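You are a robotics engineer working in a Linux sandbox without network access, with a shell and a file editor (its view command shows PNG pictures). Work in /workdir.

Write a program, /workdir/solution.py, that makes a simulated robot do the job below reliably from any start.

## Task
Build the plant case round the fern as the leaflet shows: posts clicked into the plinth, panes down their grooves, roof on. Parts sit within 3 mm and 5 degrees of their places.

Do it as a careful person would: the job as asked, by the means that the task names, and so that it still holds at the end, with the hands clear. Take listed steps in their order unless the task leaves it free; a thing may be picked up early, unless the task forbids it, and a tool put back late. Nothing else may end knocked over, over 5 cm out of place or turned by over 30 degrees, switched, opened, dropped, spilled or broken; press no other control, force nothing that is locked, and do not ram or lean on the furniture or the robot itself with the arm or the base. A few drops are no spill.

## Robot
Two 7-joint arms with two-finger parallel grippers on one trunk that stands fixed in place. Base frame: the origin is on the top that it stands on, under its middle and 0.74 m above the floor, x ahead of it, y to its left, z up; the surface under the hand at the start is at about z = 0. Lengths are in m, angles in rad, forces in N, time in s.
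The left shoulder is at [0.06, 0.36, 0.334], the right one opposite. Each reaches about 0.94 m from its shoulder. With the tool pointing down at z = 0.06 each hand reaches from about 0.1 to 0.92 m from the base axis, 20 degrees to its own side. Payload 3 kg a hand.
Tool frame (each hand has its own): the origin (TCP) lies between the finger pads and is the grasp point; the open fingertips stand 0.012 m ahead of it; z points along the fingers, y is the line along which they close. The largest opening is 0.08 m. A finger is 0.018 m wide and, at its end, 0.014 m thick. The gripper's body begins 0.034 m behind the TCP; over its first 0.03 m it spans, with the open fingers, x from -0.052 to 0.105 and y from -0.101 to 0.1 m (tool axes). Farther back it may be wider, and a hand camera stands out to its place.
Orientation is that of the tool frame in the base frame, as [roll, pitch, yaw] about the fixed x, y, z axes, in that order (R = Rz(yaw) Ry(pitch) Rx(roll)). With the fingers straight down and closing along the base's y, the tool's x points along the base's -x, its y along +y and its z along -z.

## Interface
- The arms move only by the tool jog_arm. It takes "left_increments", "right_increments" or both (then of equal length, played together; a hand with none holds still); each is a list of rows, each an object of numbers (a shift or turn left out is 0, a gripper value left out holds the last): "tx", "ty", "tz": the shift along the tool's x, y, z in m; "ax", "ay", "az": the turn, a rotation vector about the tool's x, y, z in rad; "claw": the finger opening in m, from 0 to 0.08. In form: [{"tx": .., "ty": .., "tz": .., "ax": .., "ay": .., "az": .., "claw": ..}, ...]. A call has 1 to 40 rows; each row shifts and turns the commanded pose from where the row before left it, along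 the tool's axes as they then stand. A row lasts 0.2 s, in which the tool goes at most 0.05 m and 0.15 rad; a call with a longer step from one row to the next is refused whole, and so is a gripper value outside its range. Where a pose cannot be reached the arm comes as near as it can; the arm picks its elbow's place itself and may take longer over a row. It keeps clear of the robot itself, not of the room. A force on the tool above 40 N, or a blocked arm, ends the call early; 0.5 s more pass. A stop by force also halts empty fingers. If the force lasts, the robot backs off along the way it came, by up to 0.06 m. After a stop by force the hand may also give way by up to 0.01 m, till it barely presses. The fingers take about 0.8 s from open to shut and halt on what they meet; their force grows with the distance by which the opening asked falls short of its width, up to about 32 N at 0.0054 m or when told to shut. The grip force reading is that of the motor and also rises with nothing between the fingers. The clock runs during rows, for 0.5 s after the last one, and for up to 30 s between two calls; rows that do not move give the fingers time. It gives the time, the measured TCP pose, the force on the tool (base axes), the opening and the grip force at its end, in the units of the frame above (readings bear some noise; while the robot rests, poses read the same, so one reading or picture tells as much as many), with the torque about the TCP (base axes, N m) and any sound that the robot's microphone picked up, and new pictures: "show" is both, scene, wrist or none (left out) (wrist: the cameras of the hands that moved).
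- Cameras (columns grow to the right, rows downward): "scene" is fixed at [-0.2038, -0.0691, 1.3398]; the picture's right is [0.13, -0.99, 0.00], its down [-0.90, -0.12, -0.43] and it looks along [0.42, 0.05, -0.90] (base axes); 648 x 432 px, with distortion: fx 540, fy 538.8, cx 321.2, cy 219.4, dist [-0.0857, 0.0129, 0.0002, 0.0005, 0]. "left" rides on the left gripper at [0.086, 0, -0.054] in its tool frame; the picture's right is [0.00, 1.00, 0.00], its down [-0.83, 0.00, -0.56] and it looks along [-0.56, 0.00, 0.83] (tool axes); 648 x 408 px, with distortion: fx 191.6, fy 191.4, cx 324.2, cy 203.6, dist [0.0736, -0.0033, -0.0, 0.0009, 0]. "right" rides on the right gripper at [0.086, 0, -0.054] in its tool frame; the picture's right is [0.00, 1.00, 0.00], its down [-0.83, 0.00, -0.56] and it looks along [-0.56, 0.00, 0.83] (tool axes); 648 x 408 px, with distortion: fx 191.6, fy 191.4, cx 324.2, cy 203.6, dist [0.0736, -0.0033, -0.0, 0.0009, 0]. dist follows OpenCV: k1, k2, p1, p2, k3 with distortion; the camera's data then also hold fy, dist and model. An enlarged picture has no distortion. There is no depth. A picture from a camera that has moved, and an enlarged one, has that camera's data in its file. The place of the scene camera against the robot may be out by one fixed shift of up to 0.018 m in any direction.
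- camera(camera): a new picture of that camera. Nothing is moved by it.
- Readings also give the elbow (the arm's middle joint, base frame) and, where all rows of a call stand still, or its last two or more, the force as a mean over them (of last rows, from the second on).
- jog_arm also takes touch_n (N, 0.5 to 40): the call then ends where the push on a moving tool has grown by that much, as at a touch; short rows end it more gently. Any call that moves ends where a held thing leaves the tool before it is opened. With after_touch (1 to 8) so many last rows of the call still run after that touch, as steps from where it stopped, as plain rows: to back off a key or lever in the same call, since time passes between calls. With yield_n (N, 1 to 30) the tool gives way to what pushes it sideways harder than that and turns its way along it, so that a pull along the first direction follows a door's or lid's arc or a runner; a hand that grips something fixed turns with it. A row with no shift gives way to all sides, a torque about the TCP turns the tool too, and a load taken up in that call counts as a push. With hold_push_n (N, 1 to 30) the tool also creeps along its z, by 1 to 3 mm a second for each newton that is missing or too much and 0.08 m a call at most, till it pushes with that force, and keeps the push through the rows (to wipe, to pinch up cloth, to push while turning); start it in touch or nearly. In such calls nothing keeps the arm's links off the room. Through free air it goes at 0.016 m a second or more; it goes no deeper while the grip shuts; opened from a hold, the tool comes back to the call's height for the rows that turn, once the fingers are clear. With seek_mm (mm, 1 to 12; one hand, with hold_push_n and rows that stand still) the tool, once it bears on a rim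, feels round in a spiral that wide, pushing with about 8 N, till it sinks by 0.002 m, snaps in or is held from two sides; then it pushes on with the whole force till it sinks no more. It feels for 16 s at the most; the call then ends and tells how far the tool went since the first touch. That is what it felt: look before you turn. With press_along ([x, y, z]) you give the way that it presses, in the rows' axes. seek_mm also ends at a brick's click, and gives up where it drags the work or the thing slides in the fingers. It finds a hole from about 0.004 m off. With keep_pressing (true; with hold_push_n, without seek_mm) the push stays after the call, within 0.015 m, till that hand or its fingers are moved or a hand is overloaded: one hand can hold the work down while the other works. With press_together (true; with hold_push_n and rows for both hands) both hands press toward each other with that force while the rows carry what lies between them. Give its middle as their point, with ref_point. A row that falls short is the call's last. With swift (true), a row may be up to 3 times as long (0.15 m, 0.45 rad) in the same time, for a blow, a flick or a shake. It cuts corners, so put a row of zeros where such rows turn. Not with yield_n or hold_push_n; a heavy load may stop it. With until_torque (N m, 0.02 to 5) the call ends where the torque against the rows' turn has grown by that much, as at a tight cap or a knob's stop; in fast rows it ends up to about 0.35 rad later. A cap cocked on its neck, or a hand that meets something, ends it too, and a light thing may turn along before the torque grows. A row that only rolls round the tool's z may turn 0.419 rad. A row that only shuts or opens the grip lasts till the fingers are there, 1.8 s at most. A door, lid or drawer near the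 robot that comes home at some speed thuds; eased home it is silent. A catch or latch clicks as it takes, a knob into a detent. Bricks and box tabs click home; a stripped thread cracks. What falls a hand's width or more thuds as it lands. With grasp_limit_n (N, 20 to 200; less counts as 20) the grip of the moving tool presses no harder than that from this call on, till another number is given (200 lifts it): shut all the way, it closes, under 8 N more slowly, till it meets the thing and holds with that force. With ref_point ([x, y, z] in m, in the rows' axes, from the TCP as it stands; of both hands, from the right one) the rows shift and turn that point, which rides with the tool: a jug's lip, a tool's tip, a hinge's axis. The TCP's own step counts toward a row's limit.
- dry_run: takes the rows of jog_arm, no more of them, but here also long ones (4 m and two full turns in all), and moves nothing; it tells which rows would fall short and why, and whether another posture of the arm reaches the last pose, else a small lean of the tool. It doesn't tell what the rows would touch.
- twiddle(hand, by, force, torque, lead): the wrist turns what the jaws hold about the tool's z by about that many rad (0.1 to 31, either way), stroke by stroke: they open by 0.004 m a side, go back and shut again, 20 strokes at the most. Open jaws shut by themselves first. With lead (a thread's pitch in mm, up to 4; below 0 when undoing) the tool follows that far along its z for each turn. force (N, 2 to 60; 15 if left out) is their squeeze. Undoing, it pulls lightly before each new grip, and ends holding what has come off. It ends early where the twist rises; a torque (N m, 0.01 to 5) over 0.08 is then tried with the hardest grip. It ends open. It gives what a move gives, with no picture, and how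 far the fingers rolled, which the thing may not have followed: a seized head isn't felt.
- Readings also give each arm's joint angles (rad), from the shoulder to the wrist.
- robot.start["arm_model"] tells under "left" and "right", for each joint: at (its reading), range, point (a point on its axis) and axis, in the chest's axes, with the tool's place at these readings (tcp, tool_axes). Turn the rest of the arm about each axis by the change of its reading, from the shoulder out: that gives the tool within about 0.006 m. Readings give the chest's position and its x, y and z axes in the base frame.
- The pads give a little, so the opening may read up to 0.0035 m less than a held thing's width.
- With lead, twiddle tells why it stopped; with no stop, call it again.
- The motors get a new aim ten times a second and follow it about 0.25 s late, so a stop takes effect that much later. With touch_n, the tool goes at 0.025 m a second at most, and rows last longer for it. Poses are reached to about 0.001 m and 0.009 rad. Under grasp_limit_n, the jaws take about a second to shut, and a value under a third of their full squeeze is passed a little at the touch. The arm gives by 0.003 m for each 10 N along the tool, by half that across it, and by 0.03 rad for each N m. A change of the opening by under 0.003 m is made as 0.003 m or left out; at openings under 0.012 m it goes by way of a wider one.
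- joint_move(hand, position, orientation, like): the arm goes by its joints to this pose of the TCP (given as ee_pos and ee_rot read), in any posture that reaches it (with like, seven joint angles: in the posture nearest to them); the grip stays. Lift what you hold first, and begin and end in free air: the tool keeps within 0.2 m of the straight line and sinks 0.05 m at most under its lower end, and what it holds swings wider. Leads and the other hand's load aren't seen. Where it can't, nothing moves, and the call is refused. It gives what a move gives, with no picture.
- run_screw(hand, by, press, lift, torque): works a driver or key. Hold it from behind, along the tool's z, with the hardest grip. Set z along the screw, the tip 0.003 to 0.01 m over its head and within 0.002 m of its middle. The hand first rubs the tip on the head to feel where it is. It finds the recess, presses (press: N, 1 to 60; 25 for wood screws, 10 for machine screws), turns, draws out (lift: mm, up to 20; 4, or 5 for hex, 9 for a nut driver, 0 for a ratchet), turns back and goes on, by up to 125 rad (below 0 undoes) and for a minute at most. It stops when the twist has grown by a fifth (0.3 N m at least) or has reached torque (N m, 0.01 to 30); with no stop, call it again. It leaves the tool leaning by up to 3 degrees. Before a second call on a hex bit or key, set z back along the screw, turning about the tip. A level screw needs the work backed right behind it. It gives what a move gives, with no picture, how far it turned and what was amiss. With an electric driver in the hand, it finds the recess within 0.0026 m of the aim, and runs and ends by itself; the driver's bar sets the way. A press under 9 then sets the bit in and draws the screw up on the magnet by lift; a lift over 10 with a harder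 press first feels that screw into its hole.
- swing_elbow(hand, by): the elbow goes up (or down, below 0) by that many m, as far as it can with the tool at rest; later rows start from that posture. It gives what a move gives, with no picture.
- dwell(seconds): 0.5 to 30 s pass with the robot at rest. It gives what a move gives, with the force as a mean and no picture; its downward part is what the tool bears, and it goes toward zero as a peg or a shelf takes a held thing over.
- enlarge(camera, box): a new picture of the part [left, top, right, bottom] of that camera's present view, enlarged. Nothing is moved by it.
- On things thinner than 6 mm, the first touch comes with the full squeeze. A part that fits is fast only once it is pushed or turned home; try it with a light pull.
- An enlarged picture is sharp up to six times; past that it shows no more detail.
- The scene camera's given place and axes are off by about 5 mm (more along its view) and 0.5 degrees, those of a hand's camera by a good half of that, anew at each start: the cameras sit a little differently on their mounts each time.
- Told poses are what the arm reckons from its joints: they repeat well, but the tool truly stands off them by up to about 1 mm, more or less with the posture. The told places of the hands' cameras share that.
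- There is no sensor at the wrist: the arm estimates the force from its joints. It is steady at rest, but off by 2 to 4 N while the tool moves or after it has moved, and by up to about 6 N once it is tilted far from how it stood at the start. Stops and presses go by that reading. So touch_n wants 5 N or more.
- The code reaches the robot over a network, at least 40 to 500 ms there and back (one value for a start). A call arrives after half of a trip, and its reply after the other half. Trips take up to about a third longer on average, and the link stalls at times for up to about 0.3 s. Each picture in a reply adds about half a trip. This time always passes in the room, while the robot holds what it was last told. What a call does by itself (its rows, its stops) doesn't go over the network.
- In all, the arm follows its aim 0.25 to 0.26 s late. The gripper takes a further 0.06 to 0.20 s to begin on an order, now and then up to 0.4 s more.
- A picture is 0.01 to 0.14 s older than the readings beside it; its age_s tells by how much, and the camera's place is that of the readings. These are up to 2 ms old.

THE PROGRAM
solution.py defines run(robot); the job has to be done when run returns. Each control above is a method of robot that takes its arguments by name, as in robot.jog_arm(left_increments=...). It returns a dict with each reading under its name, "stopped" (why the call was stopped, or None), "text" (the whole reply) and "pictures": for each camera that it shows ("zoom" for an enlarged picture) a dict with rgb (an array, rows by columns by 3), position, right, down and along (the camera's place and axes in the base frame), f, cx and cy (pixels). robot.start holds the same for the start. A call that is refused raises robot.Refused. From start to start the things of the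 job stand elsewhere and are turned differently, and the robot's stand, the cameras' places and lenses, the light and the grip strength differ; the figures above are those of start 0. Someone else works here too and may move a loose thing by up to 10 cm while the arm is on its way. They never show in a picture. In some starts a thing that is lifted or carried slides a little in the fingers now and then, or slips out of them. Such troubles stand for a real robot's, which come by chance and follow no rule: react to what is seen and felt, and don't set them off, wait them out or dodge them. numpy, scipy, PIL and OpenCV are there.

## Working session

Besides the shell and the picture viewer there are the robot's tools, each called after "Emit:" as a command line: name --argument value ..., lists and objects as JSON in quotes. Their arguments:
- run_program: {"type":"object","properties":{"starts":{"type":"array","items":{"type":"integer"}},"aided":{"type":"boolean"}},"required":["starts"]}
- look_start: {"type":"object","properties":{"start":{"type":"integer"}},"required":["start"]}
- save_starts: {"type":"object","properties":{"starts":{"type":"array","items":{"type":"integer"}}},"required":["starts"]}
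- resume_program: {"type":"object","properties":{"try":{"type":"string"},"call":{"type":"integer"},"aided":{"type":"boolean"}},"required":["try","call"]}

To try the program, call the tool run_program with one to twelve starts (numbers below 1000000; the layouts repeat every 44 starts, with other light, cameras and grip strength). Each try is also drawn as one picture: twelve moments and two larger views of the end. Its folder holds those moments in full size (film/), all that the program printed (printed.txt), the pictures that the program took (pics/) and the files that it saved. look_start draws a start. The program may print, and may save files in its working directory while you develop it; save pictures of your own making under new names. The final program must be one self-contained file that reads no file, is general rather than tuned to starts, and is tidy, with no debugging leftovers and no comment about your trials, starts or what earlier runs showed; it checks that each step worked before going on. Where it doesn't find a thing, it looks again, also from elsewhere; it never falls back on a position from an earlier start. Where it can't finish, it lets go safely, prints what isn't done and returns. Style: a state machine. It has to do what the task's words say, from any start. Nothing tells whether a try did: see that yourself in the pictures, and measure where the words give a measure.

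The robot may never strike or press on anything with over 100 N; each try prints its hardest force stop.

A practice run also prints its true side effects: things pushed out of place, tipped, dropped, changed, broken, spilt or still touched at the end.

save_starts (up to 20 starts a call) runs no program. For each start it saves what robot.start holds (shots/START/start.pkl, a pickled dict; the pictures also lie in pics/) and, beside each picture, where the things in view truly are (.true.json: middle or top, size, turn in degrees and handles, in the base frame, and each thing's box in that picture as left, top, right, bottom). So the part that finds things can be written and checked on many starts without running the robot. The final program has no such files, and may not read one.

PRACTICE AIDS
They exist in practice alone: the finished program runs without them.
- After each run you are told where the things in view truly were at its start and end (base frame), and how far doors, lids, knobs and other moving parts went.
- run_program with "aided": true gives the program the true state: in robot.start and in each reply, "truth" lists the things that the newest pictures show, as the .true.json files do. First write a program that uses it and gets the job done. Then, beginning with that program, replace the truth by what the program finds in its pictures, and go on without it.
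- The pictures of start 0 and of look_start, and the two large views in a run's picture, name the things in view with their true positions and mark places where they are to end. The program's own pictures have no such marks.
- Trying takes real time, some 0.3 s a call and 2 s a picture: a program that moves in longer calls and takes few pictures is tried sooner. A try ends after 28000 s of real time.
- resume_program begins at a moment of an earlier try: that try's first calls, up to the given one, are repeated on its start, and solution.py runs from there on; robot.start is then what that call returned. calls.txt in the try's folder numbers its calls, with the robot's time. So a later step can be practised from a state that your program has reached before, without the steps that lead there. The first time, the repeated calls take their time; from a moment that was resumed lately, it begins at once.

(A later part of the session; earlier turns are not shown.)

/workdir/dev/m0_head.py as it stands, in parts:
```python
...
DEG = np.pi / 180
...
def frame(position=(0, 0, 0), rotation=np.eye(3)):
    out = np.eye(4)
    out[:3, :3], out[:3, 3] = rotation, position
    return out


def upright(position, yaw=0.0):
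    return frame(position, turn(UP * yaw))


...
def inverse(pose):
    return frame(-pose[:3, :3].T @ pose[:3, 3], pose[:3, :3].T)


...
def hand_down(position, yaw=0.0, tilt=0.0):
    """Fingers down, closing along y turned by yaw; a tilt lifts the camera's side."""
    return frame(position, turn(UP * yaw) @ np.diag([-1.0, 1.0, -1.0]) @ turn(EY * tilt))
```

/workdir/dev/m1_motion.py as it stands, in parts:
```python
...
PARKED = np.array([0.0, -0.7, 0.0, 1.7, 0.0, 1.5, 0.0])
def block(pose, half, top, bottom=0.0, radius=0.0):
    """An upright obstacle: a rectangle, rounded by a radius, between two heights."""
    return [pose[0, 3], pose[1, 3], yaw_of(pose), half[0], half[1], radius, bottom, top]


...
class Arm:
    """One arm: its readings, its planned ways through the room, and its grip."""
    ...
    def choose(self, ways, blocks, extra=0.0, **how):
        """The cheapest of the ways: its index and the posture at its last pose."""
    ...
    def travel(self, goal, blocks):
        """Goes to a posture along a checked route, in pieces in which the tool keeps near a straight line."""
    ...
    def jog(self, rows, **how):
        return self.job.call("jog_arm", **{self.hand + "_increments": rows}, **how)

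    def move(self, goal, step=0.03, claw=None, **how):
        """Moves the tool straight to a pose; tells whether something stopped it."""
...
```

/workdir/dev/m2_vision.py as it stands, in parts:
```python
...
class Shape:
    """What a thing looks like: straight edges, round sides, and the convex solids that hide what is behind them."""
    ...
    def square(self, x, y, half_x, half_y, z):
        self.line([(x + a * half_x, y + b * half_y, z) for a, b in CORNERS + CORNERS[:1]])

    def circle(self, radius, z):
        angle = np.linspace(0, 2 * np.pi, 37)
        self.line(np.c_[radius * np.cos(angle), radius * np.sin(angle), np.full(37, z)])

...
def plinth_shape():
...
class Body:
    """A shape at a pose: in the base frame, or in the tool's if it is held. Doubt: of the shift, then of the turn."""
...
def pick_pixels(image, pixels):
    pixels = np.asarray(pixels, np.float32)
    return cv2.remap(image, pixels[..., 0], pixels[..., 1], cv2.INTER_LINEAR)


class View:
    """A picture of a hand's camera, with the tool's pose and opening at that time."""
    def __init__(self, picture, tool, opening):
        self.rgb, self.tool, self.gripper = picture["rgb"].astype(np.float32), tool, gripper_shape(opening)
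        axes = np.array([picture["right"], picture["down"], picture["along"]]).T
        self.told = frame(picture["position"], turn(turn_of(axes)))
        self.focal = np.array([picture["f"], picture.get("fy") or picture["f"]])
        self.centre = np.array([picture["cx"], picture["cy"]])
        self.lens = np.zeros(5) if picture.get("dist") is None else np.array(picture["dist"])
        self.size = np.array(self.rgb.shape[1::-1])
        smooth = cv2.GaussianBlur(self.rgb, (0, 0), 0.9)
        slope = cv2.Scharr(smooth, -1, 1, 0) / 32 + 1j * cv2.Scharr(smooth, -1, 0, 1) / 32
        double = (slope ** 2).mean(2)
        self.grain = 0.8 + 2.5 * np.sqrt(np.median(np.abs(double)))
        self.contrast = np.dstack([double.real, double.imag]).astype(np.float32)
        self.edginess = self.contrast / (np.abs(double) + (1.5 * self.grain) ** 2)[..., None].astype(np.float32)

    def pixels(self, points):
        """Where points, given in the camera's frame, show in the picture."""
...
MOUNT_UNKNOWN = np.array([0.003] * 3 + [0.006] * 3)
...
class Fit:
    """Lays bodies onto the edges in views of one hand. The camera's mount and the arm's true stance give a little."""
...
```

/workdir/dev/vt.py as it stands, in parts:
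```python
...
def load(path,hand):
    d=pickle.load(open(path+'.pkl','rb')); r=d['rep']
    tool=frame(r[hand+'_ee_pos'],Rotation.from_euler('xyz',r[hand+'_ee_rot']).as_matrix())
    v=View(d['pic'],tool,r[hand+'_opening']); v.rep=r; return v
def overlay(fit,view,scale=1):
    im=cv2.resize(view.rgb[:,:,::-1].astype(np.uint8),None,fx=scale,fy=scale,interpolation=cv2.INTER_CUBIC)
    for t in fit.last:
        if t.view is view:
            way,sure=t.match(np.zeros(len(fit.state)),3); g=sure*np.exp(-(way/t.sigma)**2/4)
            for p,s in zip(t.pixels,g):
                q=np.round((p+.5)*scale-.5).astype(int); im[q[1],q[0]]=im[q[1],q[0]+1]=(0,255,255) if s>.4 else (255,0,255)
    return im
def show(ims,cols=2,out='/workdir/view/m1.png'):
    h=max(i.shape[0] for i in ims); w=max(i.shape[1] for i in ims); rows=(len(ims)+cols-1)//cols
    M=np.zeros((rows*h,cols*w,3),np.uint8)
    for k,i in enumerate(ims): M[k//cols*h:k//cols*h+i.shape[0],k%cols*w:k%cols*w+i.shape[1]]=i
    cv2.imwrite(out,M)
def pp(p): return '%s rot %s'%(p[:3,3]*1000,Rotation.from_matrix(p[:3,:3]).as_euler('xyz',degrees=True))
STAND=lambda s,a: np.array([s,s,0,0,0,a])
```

```bash
cd /workdir; cat > dev/rec.py <<'EOF'

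# ---- development only: records pictures and calls
import pickle, time
np.set_printoptions(precision=4,suppress=True,linewidth=200)
class Recorder:
    def __init__(s,robot):
        s.robot=robot; s.start=robot.start; s.Refused=robot.Refused; s.last=dict(robot.start); s.n=0; s.label=''; s.log=open('log.txt','w')
    def __getattr__(s,name):
        def call(**kw):
            r=getattr(s.robot,name)(**kw); s.n+=1; s.last={**s.last,**r}
            for cam,pic in (r.get('pictures') or {}).items():
                p=dict(pic); p['rgb']=cv2.imencode('.png',pic['rgb'][:,:,::-1])[1]
                pickle.dump(dict(pic=p,hand=kw.get('camera',cam),label=s.label,rep={k:v for k,v in s.last.items() if k not in('pictures','arm_model','text')}),open('v%03d.pkl'%s.n,'wb'))
            h=kw.get('hand') or ('left' if 'left_increments' in kw else 'right' if 'right_increments' in kw else None)
            how={k:v for k,v in kw.items() if k in('touch_n','box','camera','grasp_limit_n')}
            if h: print(s.n,s.label,name,h,'t',r['t'],r[h+'_ee_pos'],r[h+'_ee_rot'],'F',r[h+'_contact_force'],'o',r[h+'_opening'],how or '',(r['stopped'] or '')[:90],r.get('heard') or '',file=s.log,flush=True)
            else: print(s.n,s.label,name,how,r.get('heard') or '',file=s.log,flush=True)
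            return r
        return call
EOF
cat > dev/ex7.py <<'EOF'
class Job:
    def __init__(s,robot):
        s.robot=robot; s.reply=robot.start; s.arms={h:Arm(s,h) for h in ('left','right')}
    def other(s,a): return s.arms['left' if a.hand=='right' else 'right']
    def call(s,name,**kw):
        r=getattr(s.robot,name)(**kw); s.reply={**s.reply,**r} if name in ('camera','enlarge') else r
        return r
def run(robot):
    robot=Recorder(robot); j=Job(robot); L=j.arms['left']; R=j.arms['right']
    T=lambda name:[t for t in j.reply['truth'] if t['name']==name]
    PL=np.array(T('slate plinth')[0]['centre']); l=T('case leaflet')[0]['centre']
    B=[block(frame([0.36,0,0]),(0.17,0.55),0.165)]+[block(frame([l[0]+dx,l[1],0]),(0.097-dx,0.21),h) for dx,h in ((0,0.07),(0.017,0.135),(0.034,0.2),(0.05,0.27))]
    for A in (L,R):
        p=A.pose; A.move(frame([0.43,p[1,3],0.38],p[:3,:3]),step=0.04)
    def go(A,g,blocks=B):
        k,q=A.choose([[g]],blocks); A.travel(q,blocks)
    def zoom(A,box): return j.call('enlarge',camera=A.hand,box=box)
    robot.label='survey'
    for A,y in ((L,0.33),(R,-0.33),(R,-0.06),(R,-0.33),(L,0.1)):
        if y==-0.33 and 'done' in locals(): go(A,hand_down([0.42,y,0.36],0,10*DEG))
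        else: go(A,hand_down([0.34,y,0.34],0,22*DEG))
        if y==-0.33: done=1
        j.call('camera',camera=A.hand)
    B0=B[1:]+[block(frame([0.36,PL[1]+s*0.36,0]),(0.17,0.24),0.165) for s in(-1,1)]
    for A in (L,R):
        robot.label='cal'
        ways=[[hand_down([PL[0],PL[1],z],(a+b)*DEG) for z,b in ((0.15,-110),(0.15,0),(0.15,110))][::-1] for a in (-60,-30,0,30,60)]
        k,q=A.choose(ways,B0); A.travel(q,B0)
        for b in (0,1,2):
            if b: A.jog([{'az':-110*DEG/6}]*6)
            zoom(A,[170,0,478,300]) if b else zoom(A,[100,0,548,282])
        A.jog([{'tz':-0.03}]*4)
        for b in (0,1,2):
            if b: A.jog([{'az':110*DEG/6}]*6)
            zoom(A,[220,10,428,230])
        robot.label='close'
        if A is L:
            go(A,hand_down([0.32,0.3,0.22],0,25*DEG)); j.call('camera',camera='left'); zoom(A,[150,60,498,280])
            A.travel(PARKED,B)
        else:
            f=T('potted button fern')
            go(A,hand_down([0.33,-0.2,0.22],0,10*DEG)); j.call('camera',camera='right'); zoom(A,[150,0,498,220])
EOF
cat dev/m0_head.py dev/m1_motion.py dev/rec.py dev/ex7.py > solution.py
```

```text
(no output)
```

Emit:
run_program --starts '[37,1,16]' --aided true

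```text
start 37: the program ran to its end; ended at 49 s after 43 calls; force stops 0; side effects: none; picture: runs/013_start37/film.png
truly, at the start (base frame, m): slate plinth middle [0.397, 0.018, 0.015], turned 12.0 degrees; potted button fern middle [0.243, -0.222, 0.06], turned 120.0 degrees; long pane middle [0.489, -0.325, 0.075], turned -90.0 degrees; short pane middle [0.324, -0.325, 0.075], turned -90.0 degrees; short pane middle [0.379, -0.325, 0.075], turned -90.0 degrees; long pane middle [0.434, -0.325, 0.075], turned -90.0 degrees; hipped roof middle [0.452, 0.303, 0.047], turned 175.0 degrees; corner post middle [0.263, 0.402, 0.087], turned -91.0 degrees; corner post middle [0.262, 0.332, 0.087], turned -91.0 degrees; corner post middle [0.26, 0.262, 0.087], turned -91.0 degrees; corner post middle [0.259, 0.192, 0.087], turned -91.0 degrees; case leaflet middle [0.641, -0.006, 0.133], turned -90.0 degrees; potted snake plant middle [0.652, 0.535, 0.289], turned 90.0 degrees; right case parts board middle [0.37, -0.325, 0.019], turned -90.0 degrees; left case parts board middle [0.366, 0.295, 0.014], turned -91.0 degrees; yellow cloth middle [0.447, 0.598, 0.025], its own corners [[0.515, 0.663, 0.001], [0.461, 0.578, 0.001], [0.366, 0.466, 0.001], [0.409, 0.691, 0.004]], 25% lying open
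truly, at the end (base frame, m): slate plinth middle [0.397, 0.018, 0.015], turned 12.0 degrees; potted button fern middle [0.243, -0.222, 0.06], turned 120.0 degrees; long pane middle [0.489, -0.325, 0.075], turned -90.0 degrees; short pane middle [0.324, -0.325, 0.075], turned -90.0 degrees; short pane middle [0.379, -0.325, 0.075], turned -90.0 degrees; long pane middle [0.434, -0.325, 0.075], turned -90.0 degrees; hipped roof middle [0.452, 0.303, 0.047], turned 175.0 degrees; corner post middle [0.263, 0.402, 0.087], turned -91.0 degrees; corner post middle [0.262, 0.332, 0.087], turned -91.0 degrees; corner post middle [0.26, 0.262, 0.087], turned -91.0 degrees; corner post middle [0.259, 0.192, 0.087], turned -91.0 degrees; right case parts board middle [0.37, -0.325, 0.019], turned -90.0 degrees; case leaflet middle [0.641, -0.006, 0.133], turned -90.0 degrees

start 1: the program ran to its end; ended at 50 s after 43 calls; force stops 0; side effects: none; picture: runs/013_start1/film.png
truly, at the start (base frame, m): slate plinth middle [0.385, -0.036, 0.015], turned 32.0 degrees; potted button fern middle [0.14, -0.202, 0.027], turned -103.0 degrees; long pane middle [0.489, -0.325, 0.075], turned -90.0 degrees; short pane middle [0.324, -0.325, 0.075], turned -90.0 degrees; short pane middle [0.379, -0.325, 0.075], turned -90.0 degrees; long pane middle [0.434, -0.325, 0.075], turned -90.0 degrees; hipped roof middle [0.407, 0.324, 0.047], turned -18.0 degrees; corner post middle [0.258, 0.394, 0.087], turned -95.0 degrees; corner post middle [0.252, 0.324, 0.087], turned -95.0 degrees; corner post middle [0.247, 0.254, 0.087], turned -95.0 degrees; corner post middle [0.241, 0.184, 0.087], turned -95.0 degrees; case leaflet middle [0.64, -0.02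, 0.133], turned -90.0 degrees; right case parts board middle [0.37, -0.325, 0.019], turned -90.0 degrees; potted snake plant middle [0.652, 0.535, 0.289], turned 90.0 degrees; left case parts board middle [0.354, 0.281, 0.014], turned -95.0 degrees
truly, at the end (base frame, m): slate plinth middle [0.385, -0.036, 0.015], turned 32.0 degrees; potted button fern middle [0.14, -0.202, 0.027], turned -103.0 degrees; long pane middle [0.489, -0.325, 0.075], turned -90.0 degrees; short pane middle [0.324, -0.325, 0.075], turned -90.0 degrees; short pane middle [0.379, -0.325, 0.075], turned -90.0 degrees; long pane middle [0.434, -0.325, 0.075], turned -90.0 degrees; hipped roof middle [0.407, 0.324, 0.047], turned -18.0 degrees; corner post middle [0.258, 0.394, 0.087], turned -95.0 degrees; corner post middle [0.252, 0.324, 0.087], turned -95.0 degrees; corner post middle [0.247, 0.254, 0.087], turned -95.0 degrees; corner post middle [0.241, 0.184, 0.087], turned -95.0 degrees; right case parts board middle [0.37, -0.325, 0.019], turned -90.0 degrees; case leaflet middle [0.64, -0.02, 0.133], turned -90.0 degrees

start 16: the program ran to its end; ended at 49 s after 43 calls; force stops 0; side effects: none; picture: runs/013_start16/film.png
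truly, at the start (base frame, m): slate plinth middle [0.313, -0.048, 0.015], turned -4.0 degrees; potted button fern middle [0.29, -0.155, 0.037], turned 2.0 degrees; long pane middle [0.488, -0.375, 0.075], turned -90.0 degrees; short pane middle [0.323, -0.375, 0.075], turned -90.0 degrees; short pane middle [0.378, -0.375, 0.075], turned -90.0 degrees; long pane middle [0.433, -0.375, 0.075], turned -90.0 degrees; hipped roof middle [0.367, 0.233, 0.047], turned -178.0 degrees; corner post middle [0.237, 0.347, 0.087], turned -86.0 degrees; corner post middle [0.242, 0.277, 0.087], turned -86.0 degrees; corner post middle [0.247, 0.208, 0.087], turned -86.0 degrees; corner post middle [0.251, 0.138, 0.087], turned -86.0 degrees; potted snake plant middle [0.653, 0.485, 0.289], turned 90.0 degrees; case leaflet middle [0.64, -0.07, 0.133], turned -90.0 degrees; right case parts board middle [0.37, -0.375, 0.019], turned -90.0 degrees
truly, at the end (base frame, m): slate plinth middle [0.313, -0.048, 0.015], turned -4.0 degrees; potted button fern middle [0.29, -0.155, 0.037], turned 2.0 degrees; long pane middle [0.488, -0.375, 0.075], turned -90.0 degrees; short pane middle [0.323, -0.375, 0.075], turned -90.0 degrees; short pane middle [0.378, -0.375, 0.075], turned -90.0 degrees; long pane middle [0.433, -0.375, 0.075], turned -90.0 degrees; hipped roof middle [0.367, 0.233, 0.047], turned -178.0 degrees; corner post middle [0.237, 0.347, 0.087], turned -86.0 degrees; corner post middle [0.242, 0.277, 0.087], turned -86.0 degrees; corner post middle [0.247, 0.208, 0.087], turned -86.0 degrees; corner post middle [0.251, 0.138, 0.087], turned -86.0 degrees; right case parts board middle [0.37, -0.375, 0.019], turned -90.0 degrees; case leaflet middle [0.64, -0.07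, 0.133], turned -90.0 degrees
```

```bash
cd /workdir; ls -la --time-style=full-iso runs/ | tail -5; cat runs/013_start37/log.txt | cut -c1-200
```

```text
drwxr-xr-x  4 agent agent 4096 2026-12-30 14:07:37.526047899 +0000 011_start37
drwxr-xr-x  4 agent agent 4096 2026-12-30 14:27:59.418106313 +0000 012_start37
drwxr-xr-x  4 agent agent 4096 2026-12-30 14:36:59.078132112 +0000 013_start1
drwxr-xr-x  4 agent agent 4096 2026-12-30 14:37:03.102132305 +0000 013_start16
drwxr-xr-x  4 agent agent 4096 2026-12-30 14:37:00.162132164 +0000 013_start37
1  jog_arm left t 1.6 [0.4302, 0.2824, 0.3801] [-3.141, 0.004, -3.14] F [0.4, -0.7, -0.4] o 0.0801   
2  jog_arm right t 2.9 [0.4298, -0.1627, 0.38] [3.142, 0.003, -3.141] F [-0.1, -0.5, -1.5] o 0.0801   
3 survey joint_move left t 4.2 [0.3399, 0.3304, 0.3401] [3.14, -0.381, 3.138] F [-0.2, -0.2, 2.2] o 0.0801   
4 survey camera {'camera': 'left'} 
5 survey joint_move right t 6.3 [0.3408, -0.3291, 0.3404] [3.14, -0.384, 3.142] F [-1.0, -0.9, 0.4] o 0.0801   
6 survey camera {'camera': 'right'} 
7 survey joint_move right t 8.6 [0.3407, -0.061, 0.3403] [-3.138, -0.384, 3.14] F [-0.8, -0.2, -0.1] o 0.0801   
8 survey camera {'camera': 'right'} 
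9 survey joint_move right t 10.9 [0.4203, -0.3293, 0.3602] [3.142, -0.18, 3.138] F [-1.5, -1.2, 0.7] o 0.0801   
10 survey camera {'camera': 'right'} 
11 survey joint_move left t 13.1 [0.3397, 0.1007, 0.34] [-3.141, -0.386, 3.141] F [-0.9, -0.6, 1.6] o 0.0801   
12 survey camera {'camera': 'left'} 
13 cal joint_move left t 18.3 [0.3973, 0.0182, 0.1499] [-3.14, 0.004, 0.175] F [2.6, 0.8, 3.0] o 0.0801   
14 cal enlarge {'camera': 'left', 'box': [100, 0, 548, 282]} 
15 cal jog_arm left t 20.2 [0.3966, 0.0184, 0.1498] [-3.141, 0.004, 2.097] F [-0.9, 0.1, 1.4] o 0.0801   
16 cal enlarge {'camera': 'left', 'box': [170, 0, 478, 300]} 
17 cal jog_arm left t 22.1 [0.3972, 0.0183, 0.1498] [-3.14, 0.002, -2.264] F [0.2, -0.3, 2.0] o 0.0801   
18 cal enlarge {'camera': 'left', 'box': [170, 0, 478, 300]} 
19 cal jog_arm left t 23.6 [0.3965, 0.0183, 0.271] [-3.14, 0.0, -2.269] F [-0.3, -1.0, -0.4] o 0.0801   
20 cal enlarge {'camera': 'left', 'box': [220, 10, 428, 230]} 
21 cal jog_arm left t 25.5 [0.3963, 0.0182, 0.2703] [3.138, 0.0, 2.086] F [-1.1, -0.2, 2.1] o 0.0801   
22 cal enlarge {'camera': 'left', 'box': [220, 10, 428, 230]} 
23 cal jog_arm left t 27.3 [0.3968, 0.0181, 0.27] [3.14, 0.001, 0.166] F [-1.3, 0.0, 1.6] o 0.0801   
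24 cal enlarge {'camera': 'left', 'box': [220, 10, 428, 230]} 
25 close joint_move left t 31.3 [0.3204, 0.3002, 0.2199] [3.14, -0.437, -3.14] F [1.4, -1.1, 4.6] o 0.0801   
26 close camera {'camera': 'left'} 
27 close enlarge {'camera': 'left', 'box': [150, 60, 498, 280]} 
28 close joint_move left t 34.0 [0.3923, 0.3607, 0.793] [3.142, 0.639, 3.14] F [-0.6, 0.0, 1.2] o 0.0801   
29 cal joint_move right t 37.1 [0.3971, 0.0188, 0.15] [-3.137, 0.002, 2.271] F [-0.8, -0.6, 0.0] o 0.0801   
30 cal enlarge {'camera': 'right', 'box': [100, 0, 548, 282]} 
31 cal jog_arm right t 38.9 [0.3967, 0.019, 0.1495] [3.14, -0.004, -2.093] F [-3.3, 0.1, -0.1] o 0.0801   
32 cal enlarge {'camera': 'right', 'box': [170, 0, 478, 300]} 
33 cal jog_arm right t 40.8 [0.3969, 0.0184, 0.1502] [3.141, 0.0, -0.173] F [-0.9, 0.7, 0.9] o 0.0801   
34 cal enlarge {'camera': 'right', 'box': [170, 0, 478, 300]} 
35 cal jog_arm right t 42.4 [0.3969, 0.0183, 0.2704] [3.141, 0.0, -0.173] F [-1.2, 0.0, 0.1] o 0.0801   
36 cal enlarge {'camera': 'right', 'box': [220, 10, 428, 230]} 
37 cal jog_arm right t 44.3 [0.3967, 0.0183, 0.27] [-3.14, 0.0, -2.096] F [-1.2, -1.2, -0.4] o 0.0801   
38 cal enlarge {'camera': 'right', 'box': [220, 10, 428, 230]} 
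39 cal jog_arm right t 46.2 [0.3972, 0.0185, 0.2699] [3.138, 0.004, 2.258] F [-2.0, -0.3, -0.4] o 0.0801   
40 cal enlarge {'camera': 'right', 'box': [220, 10, 428, 230]} 
41 close joint_move right t 48.8 [0.3305, -0.1989, 0.22] [3.14, -0.171, 3.136] F [-0.4, 0.8, 1.3] o 0.0801   
42 close camera {'camera': 'right'} 
43 close enlarge {'camera': 'right', 'box': [150, 0, 498, 220]} 
```

```bash
cd /workdir
cat >> dev/vt.py <<'EOF'
import glob
def loadv(path):
    d=pickle.load(open(path,'rb')); r=d['rep']; hand=d['hand']; p=d['pic']; p['rgb']=cv2.imdecode(p['rgb'],1)[:,:,::-1]
    tool=frame(r[hand+'_ee_pos'],Rotation.from_euler('xyz',r[hand+'_ee_rot']).as_matrix())
    v=View(p,tool,r[hand+'_opening']); v.rep=r; v.hand=hand; v.label=d['label']; v.path=path; return v
def loadrun(run): return [loadv(p) for p in sorted(glob.glob('/workdir/runs/%s/v*.pkl'%run))]
def things(views):
    th={}
    for v in views:
        for t in v.rep.get('truth',[]): th.setdefault(t['name'],{})[tuple(np.round(t['centre'],2))]=t
    return {k:list(x.values()) for k,x in th.items()}
def tpose(t,z=None): return upright([*t['centre'][:2],t['foot_top_z'][0] if z is None else z],t['yaw']*DEG)
EOF
cat > /tmp/t2.py <<'EOF'
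exec(open('/workdir/dev/vt.py').read())
ims=[]
for run in sys.argv[1:]:
    V=loadrun(run); th=things(V); PL=tpose(th['slate plinth'][0])
    for h in ('left','right'):
        C=[v for v in V if v.hand==h and v.label=='cal']
        for name,vs in (('all',C),('low',C[:3]),('high',C[3:])):
            t=time.time(); b=Body(plinth_shape(),PL,STAND(.004,.03)); f=Fit(vs,[b],np.eye(4),mount_doubt=MOUNT_UNKNOWN).run()
            print(run,h,name,'plinth',pp(inverse(PL)@b.pose),'%.2f %.0f'%(b.support,b.seen),'mount',pp(f.mount),'%.1fs'%(time.time()-t))
            if name=='all' and len(ims)<4: ims+=[overlay(f,vs[1]),overlay(f,vs[4])]; print([v.rgb.shape for v in vs])
show(ims)
EOF
python3 /tmp/t2.py 013_start37 013_start1 013_start16
```

```text
013_start37 left all plinth [-0.18  0.07 -0.01] rot [-0.01 -0.   -0.2 ] 0.61 195 mount [-0.78  4.36 -3.34] rot [0.1  0.04 0.05] 0.4s
[(411, 648, 3), (411, 648, 3), (411, 648, 3), (411, 648, 3), (411, 648, 3), (411, 648, 3)]
013_start37 left low plinth [-0.23  0.07 -0.14] rot [-0.01 -0.   -0.21] 0.63 100 mount [-0.86  3.99 -3.35] rot [0.01 0.07 0.06] 0.2s
013_start37 left high plinth [-0.18  0.07 -0.14] rot [-0.01 -0.   -0.19] 0.58 94 mount [-0.86  4.51 -3.14] rot [0.15 0.05 0.06] 0.2s
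013_start37 right all plinth [-1.09 -1.72  0.  ] rot [-0.02  0.   -0.26] 0.50 194 mount [-4.17  2.22 -7.38] rot [ 0.   -0.15 -0.04] 0.4s
[(411, 648, 3), (411, 648, 3), (411, 648, 3), (411, 648, 3), (411, 648, 3), (411, 648, 3)]
013_start37 right low plinth [-0.92 -1.45 -0.2 ] rot [-0.01 -0.   -0.32] 0.51 100 mount [-4.33  2.45 -7.39] rot [ 0.06 -0.11 -0.01] 0.2s
013_start37 right high plinth [-1.1  -1.72 -0.2 ] rot [-0.01  0.   -0.23] 0.49 94 mount [-3.96  2.9  -6.75] rot [ 0.16 -0.19 -0.04] 0.2s
013_start1 left all plinth [-0.08 -0.59  0.03] rot [-0.    0.01  0.18] 0.57 196 mount [ 3.07 -3.26 -0.91] rot [-0.02 -0.09 -0.14] 0.4s
013_start1 left low plinth [ 0.1  -0.48  0.03] rot [0.   0.01 0.11] 0.61 101 mount [ 2.76 -3.32 -0.95] rot [-0.04 -0.01 -0.06] 0.2s
013_start1 left high plinth [-0.08 -0.6   0.03] rot [0.   0.01 0.16] 0.54 95 mount [ 2.15 -2.38 -0.68] rot [ 0.14  0.04 -0.02] 0.2s
013_start1 right all plinth [ 1.19 -0.05 -0.01] rot [-0.01  0.    0.13] 0.60 196 mount [ 1.07  2.2  -0.45] rot [ 0.06 -0.04 -0.04] 0.4s
013_start1 right low plinth [ 1.21 -0.1  -0.05] rot [0.   0.01 0.09] 0.64 101 mount [ 1.07  1.77 -0.5 ] rot [-0.06 -0.04 -0.05] 0.2s
013_start1 right high plinth [ 1.19 -0.05 -0.06] rot [-0.01  0.    0.15] 0.57 96 mount [ 1.17  3.26 -0.09] rot [ 0.26 -0.05 -0.05] 0.2s
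013_start16 left all plinth [0.89 0.5  0.26] rot [-0.   -0.02 -0.16] 0.58 190 mount [ 0.07 -0.1   3.05] rot [-0.02 -0.11 -0.06] 0.4s
013_start16 left low plinth [0.61 0.5  0.06] rot [ 0.01 -0.02 -0.18] 0.62 98 mount [-0.33 -0.13  2.79] rot [-0.06 -0.    0.01] 0.2s
013_start16 left high plinth [0.89 0.48 0.08] rot [ 0.   -0.01 -0.15] 0.55 92 mount [-0.29  0.28  3.41] rot [ 0.08 -0.06 -0.03] 0.2s
013_start16 right all plinth [ 0.61 -0.35  0.08] rot [ 0.02 -0.01 -0.46] 0.60 197 mount [-0.9   0.71  1.31] rot [0.   0.09 0.07] 0.4s
013_start16 right low plinth [ 0.67 -0.83  0.02] rot [ 0.01 -0.01 -0.5 ] 0.62 102 mount [-0.91  0.58  1.21] rot [-0.04  0.1   0.07] 0.2s
013_start16 right high plinth [ 0.61 -0.34  0.01] rot [ 0.01 -0.01 -0.42] 0.58 95 mount [-0.32  1.24  1.53] rot [ 0.11  0.01 -0.  ] 0.2s
```

View /workdir/view/m1.png

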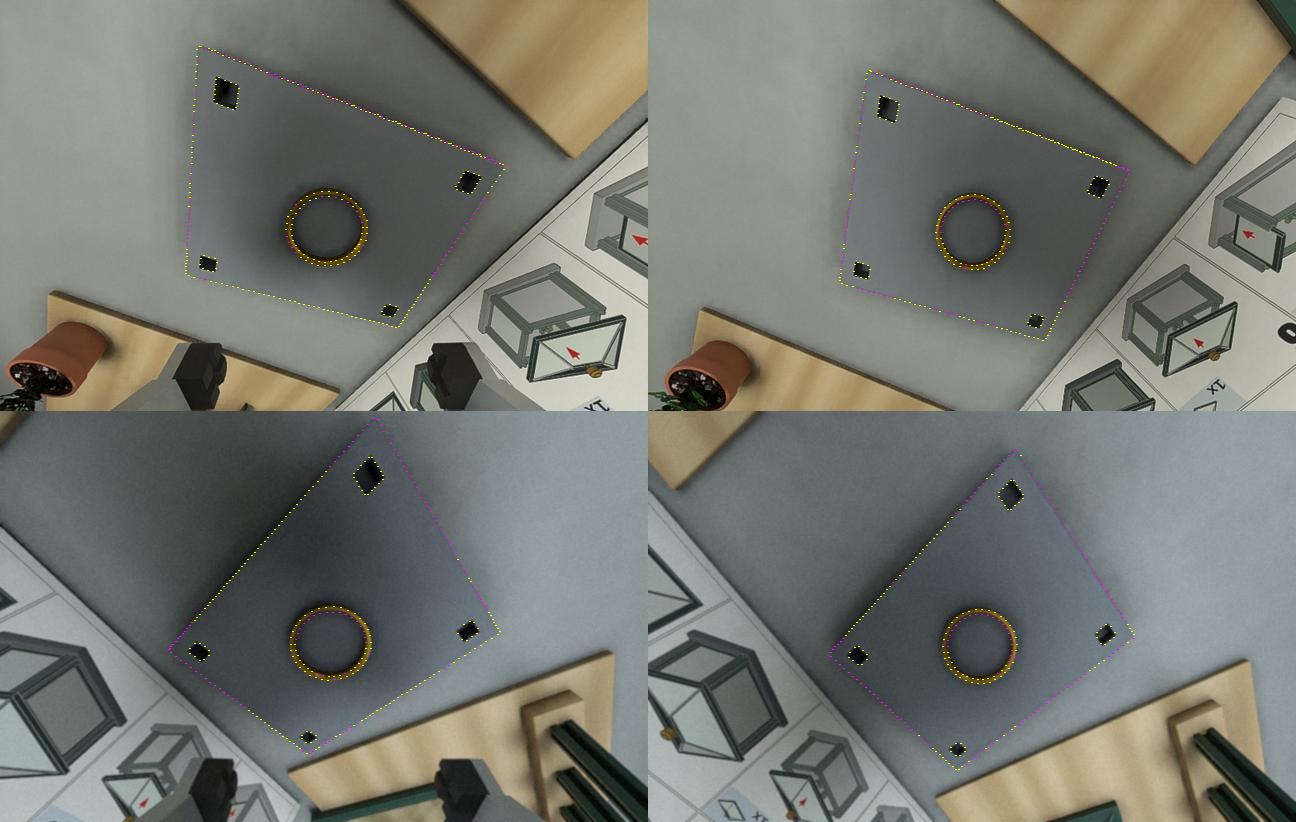

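```bash
cd /workdir; cat > /tmp/t3.py <<'EOF'
exec(open('/workdir/dev/vt.py').read())
ims=[]
V=loadrun('013_start16'); ims=[v.rgb[:,:,::-1].astype(np.uint8) for v in V if v.label=='survey']+[V[-1].rgb[:,:,::-1].astype(np.uint8)]
show(ims)
# pixel convention
for run in ('013_start16','013_start1','013_start37'):
  C=[v for v in loadrun(run) if v.label=='close']
  for w,z in (C[:2],C[2:]):
    u,v=np.meshgrid(np.arange(648.),np.arange(411.)); X=np.dstack([(u-z.centre[0])/z.focal[0],(v-z.centre[1])/z.focal[1],np.ones_like(u)])
    X=X@z.told[:3,:3].T@w.told[:3,:3]
    a=pick_pixels(w.rgb.mean(2),w.pixels(X)); b=cv2.GaussianBlur(z.rgb.mean(2),(0,0),1.2)
    M=np.eye(2,3,dtype=np.float32); _,M=cv2.findTransformECC(b,a,M,cv2.MOTION_AFFINE)
    print(z.focal[0]/w.focal[0],z.centre,'shift at centre',M@[*z.centre,1]-z.centre,'scale',(M[0,0]-1)*300,(M[1,1]-1)*200)
EOF
python3 /tmp/t3.py
```

```text
1.9170146137787059 [324.9 265.5] shift at centre [-0.31 -0.59] scale 0.07753372 -0.24529696
1.960855949895616 [324.9 375.9] shift at centre [ 0.91 -2.54] scale -0.66863894 -7.8487754
1.9170146137787059 [324.9 265.5] shift at centre [-0.34 -0.46] scale -0.046223402 -0.13691187
1.960855949895616 [324.9 375.9] shift at centre [ 0.4  -2.43] scale -1.3985574 -7.7763796
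1.9170146137787059 [324.9 265.5] shift at centre [-0.37 -0.47] scale 0.06530285 -0.062930584
1.960855949895616 [324.9 375.9] shift at centre [ 1.03 -2.58] scale -1.5229046 -8.050609
```

```bash
cd /workdir; sed -i 's/self.centre = np.array(\[picture\["cx"\], picture\["cy"\]\])/self.centre = np.array([picture["cx"], picture["cy"]]) - 0.5/' dev/m2_vision.py
sed -i 's/M=np.eye(2,3,dtype=np.float32); _,M=cv2.findTransformECC(b,a,M,cv2.MOTION_AFFINE)/M=np.eye(2,3,dtype=np.float32); _,M=cv2.findTransformECC(b,a,M,cv2.MOTION_AFFINE,(3,80,1e-6),w.covers(w.pixels(X),6).astype(np.uint8),3)/' /tmp/t3.py; python3 /tmp/t3.py;  python3 /tmp/t2.py 013_start37 013_start1 013_start16 | grep -v 411; python3 /tmp/t3.py >/dev/null
```

```text
1.9170146137787059 [324.4 265. ] shift at centre [ 0.12 -0.15] scale 0.073850155 -0.23827553
1.960855949895616 [324.4 375.4] shift at centre [ 0.43 -0.26] scale 0.07431507 -0.083673
1.9170146137787059 [324.4 265. ] shift at centre [ 0.08 -0.03] scale -0.029236078 -0.14628172
1.960855949895616 [324.4 375.4] shift at centre [ 0.25 -0.14] scale 0.055718422 0.0021457672
1.9170146137787059 [324.4 265. ] shift at centre [ 0.04 -0.04] scale 0.08454323 -0.054955482
1.960855949895616 [324.4 375.4] shift at centre [ 0.46 -0.24] scale -0.1627922 -0.29076338
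013_start37 left all plinth [-0.17  0.07 -0.  ] rot [-0.01 -0.   -0.18] 0.61 195 mount [-1.03  4.11 -3.22] rot [0.13 0.02 0.04] 0.4s
013_start37 left low plinth [-0.21  0.08 -0.13] rot [-0.01 -0.   -0.19] 0.63 100 mount [-1.09  3.79 -3.24] rot [0.05 0.04 0.05] 0.3s
013_start37 left high plinth [-0.17  0.07 -0.13] rot [-0.01 -0.   -0.18] 0.58 94 mount [-1.05  4.29 -2.99] rot [0.19 0.02 0.05] 0.3s
013_start37 right all plinth [-1.08 -1.72  0.01] rot [-0.02  0.   -0.24] 0.50 194 mount [-4.38  1.94 -7.26] rot [ 0.03 -0.18 -0.05] 0.6s
013_start37 right low plinth [-0.92 -1.45 -0.19] rot [-0.01 -0.   -0.3 ] 0.51 100 mount [-4.5   2.23 -7.27] rot [ 0.11 -0.15 -0.03] 0.3s
013_start37 right high plinth [-1.1  -1.72 -0.19] rot [-0.01  0.   -0.22] 0.49 94 mount [-4.11  2.69 -6.58] rot [ 0.2  -0.23 -0.06] 0.3s
013_start1 left all plinth [-0.07 -0.58  0.03] rot [-0.    0.01  0.2 ] 0.58 196 mount [ 2.84 -3.5  -0.79] rot [ 0.01 -0.12 -0.15] 0.5s
013_start1 left low plinth [ 0.11 -0.47  0.04] rot [-0.    0.01  0.14] 0.61 101 mount [ 2.52 -3.5  -0.84] rot [ 0.01 -0.03 -0.07] 0.3s
013_start1 left high plinth [-0.08 -0.59  0.03] rot [0.   0.01 0.18] 0.54 95 mount [ 1.98 -2.61 -0.52] rot [ 0.18  0.01 -0.04] 0.2s
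013_start1 right all plinth [ 1.19 -0.05 -0.01] rot [-0.01  0.    0.14] 0.60 196 mount [ 0.83  1.95 -0.33] rot [ 0.09 -0.06 -0.05] 0.5s
013_start1 right low plinth [ 1.21 -0.09 -0.04] rot [0.   0.01 0.11] 0.64 101 mount [ 0.84  1.6  -0.39] rot [-0.01 -0.06 -0.06] 0.3s
013_start1 right high plinth [ 1.19 -0.05 -0.05] rot [-0.01  0.    0.17] 0.57 96 mount [0.97 3.08 0.06] rot [ 0.3  -0.08 -0.07] 0.2s
013_start16 left all plinth [0.9  0.5  0.27] rot [-0.   -0.01 -0.14] 0.58 190 mount [-0.15 -0.33  3.17] rot [ 0.02 -0.13 -0.07] 0.5s
013_start16 left low plinth [0.62 0.52 0.07] rot [ 0.02 -0.02 -0.16] 0.62 98 mount [-0.56 -0.29  2.89] rot [-0.01 -0.03 -0.  ] 0.2s
013_start16 left high plinth [0.89 0.48 0.09] rot [ 0.   -0.01 -0.13] 0.55 92 mount [-0.52  0.05  3.54] rot [ 0.11 -0.08 -0.04] 0.2s
013_start16 right all plinth [ 0.61 -0.35  0.1 ] rot [ 0.02 -0.01 -0.44] 0.60 198 mount [-1.12  0.47  1.44] rot [0.04 0.07 0.06] 0.6s
013_start16 right low plinth [ 0.67 -0.83  0.02] rot [ 0.01 -0.01 -0.47] 0.62 102 mount [-1.08  0.41  1.33] rot [0.   0.06 0.05] 0.3s
013_start16 right high plinth [ 0.61 -0.34  0.02] rot [ 0.01 -0.01 -0.4 ] 0.58 95 mount [-0.49  1.04  1.7 ] rot [ 0.15 -0.02 -0.02] 0.3s
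```

```bash
cd /workdir; cat >> dev/vt.py <<'EOF'
def tune(params,objective,step=0.0004,sweeps=2,names=None):
    for s in range(sweeps):
        for k in (names or params):
            c=params[k]; r=[]
            for d in (-step,0,step):
                params[k]=c+d; r.append(objective(params))
            den=r[0]-2*r[1]+r[2]
            d=np.clip(0.5*(r[0]-r[2])/den,-2,2) if den<0 else 2*np.sign(r[2]-r[0])
            params[k]=c+d*step; print(k,'%.2f'%(params[k]*1000),'(%.1f %.1f %.1f)'%tuple(r),end=' | ',flush=True)
        print()
EOF
cat > /tmp/t4.py <<'EOF'
exec(open('/workdir/dev/vt.py').read())
S=[]
for run in ('013_start37','013_start1','013_start16'):
    V=loadrun(run); PL=tpose(things(V)['slate plinth'][0])
    for h in ('left','right'):
        C=[v for v in V if v.hand==h and v.label=='cal']; b=Body(plinth_shape(),PL,STAND(.004,.03)); f=Fit(C,[b],np.eye(4),mount_doubt=MOUNT_UNKNOWN).run(); S.append((C,b.pose,f.mount))
P=dict(hx=.097,hy=.077,s=.0063,ri=.0255,ro=.029,rz=.030,oz=.022)
def obj(P):
    sh=Shape(); sh.box(0,0,P['hx'],P['hy'],0,P['oz'])
    for c in CORNERS: sh.square(*SOCKET*c,P['s'],P['s'],.022)
    for r in (P['ri'],P['ro']): sh.circle(r,P['rz'])
    t=0
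    for C,p,m in S[1:5]:
        b=Body(sh,p,STAND(.001,.01)); Fit(C,[b],m,mount_doubt=MOUNT_UNKNOWN/3).run(); t+=b.support*200
    return t
tune(P,obj)
EOF
time python3 /tmp/t4.py
```

```text
hx 96.63 (455.8 451.8 438.3) | hy 76.35 (468.9 455.9 431.2) | s 6.23 (445.5 466.9 420.3) | ri 25.23 (468.7 468.4 466.1) | ro 29.16 (433.5 469.6 466.0) | rz 29.70 (475.0 473.9 468.8) | oz 21.80 (474.2 475.0 399.8) | 
hx 96.54 (471.9 475.3 466.3) | hy 76.57 (459.5 475.4 475.8) | s 6.21 (443.4 478.4 437.5) | ri 25.37 (471.1 478.4 477.0) | ro 29.19 (454.4 478.8 460.8) | rz 29.52 (478.7 478.9 475.1) | oz 21.76 (477.7 479.5 476.6) | 
real	1m10.035s
user	1m50.993s
sys	0m0.896s
```

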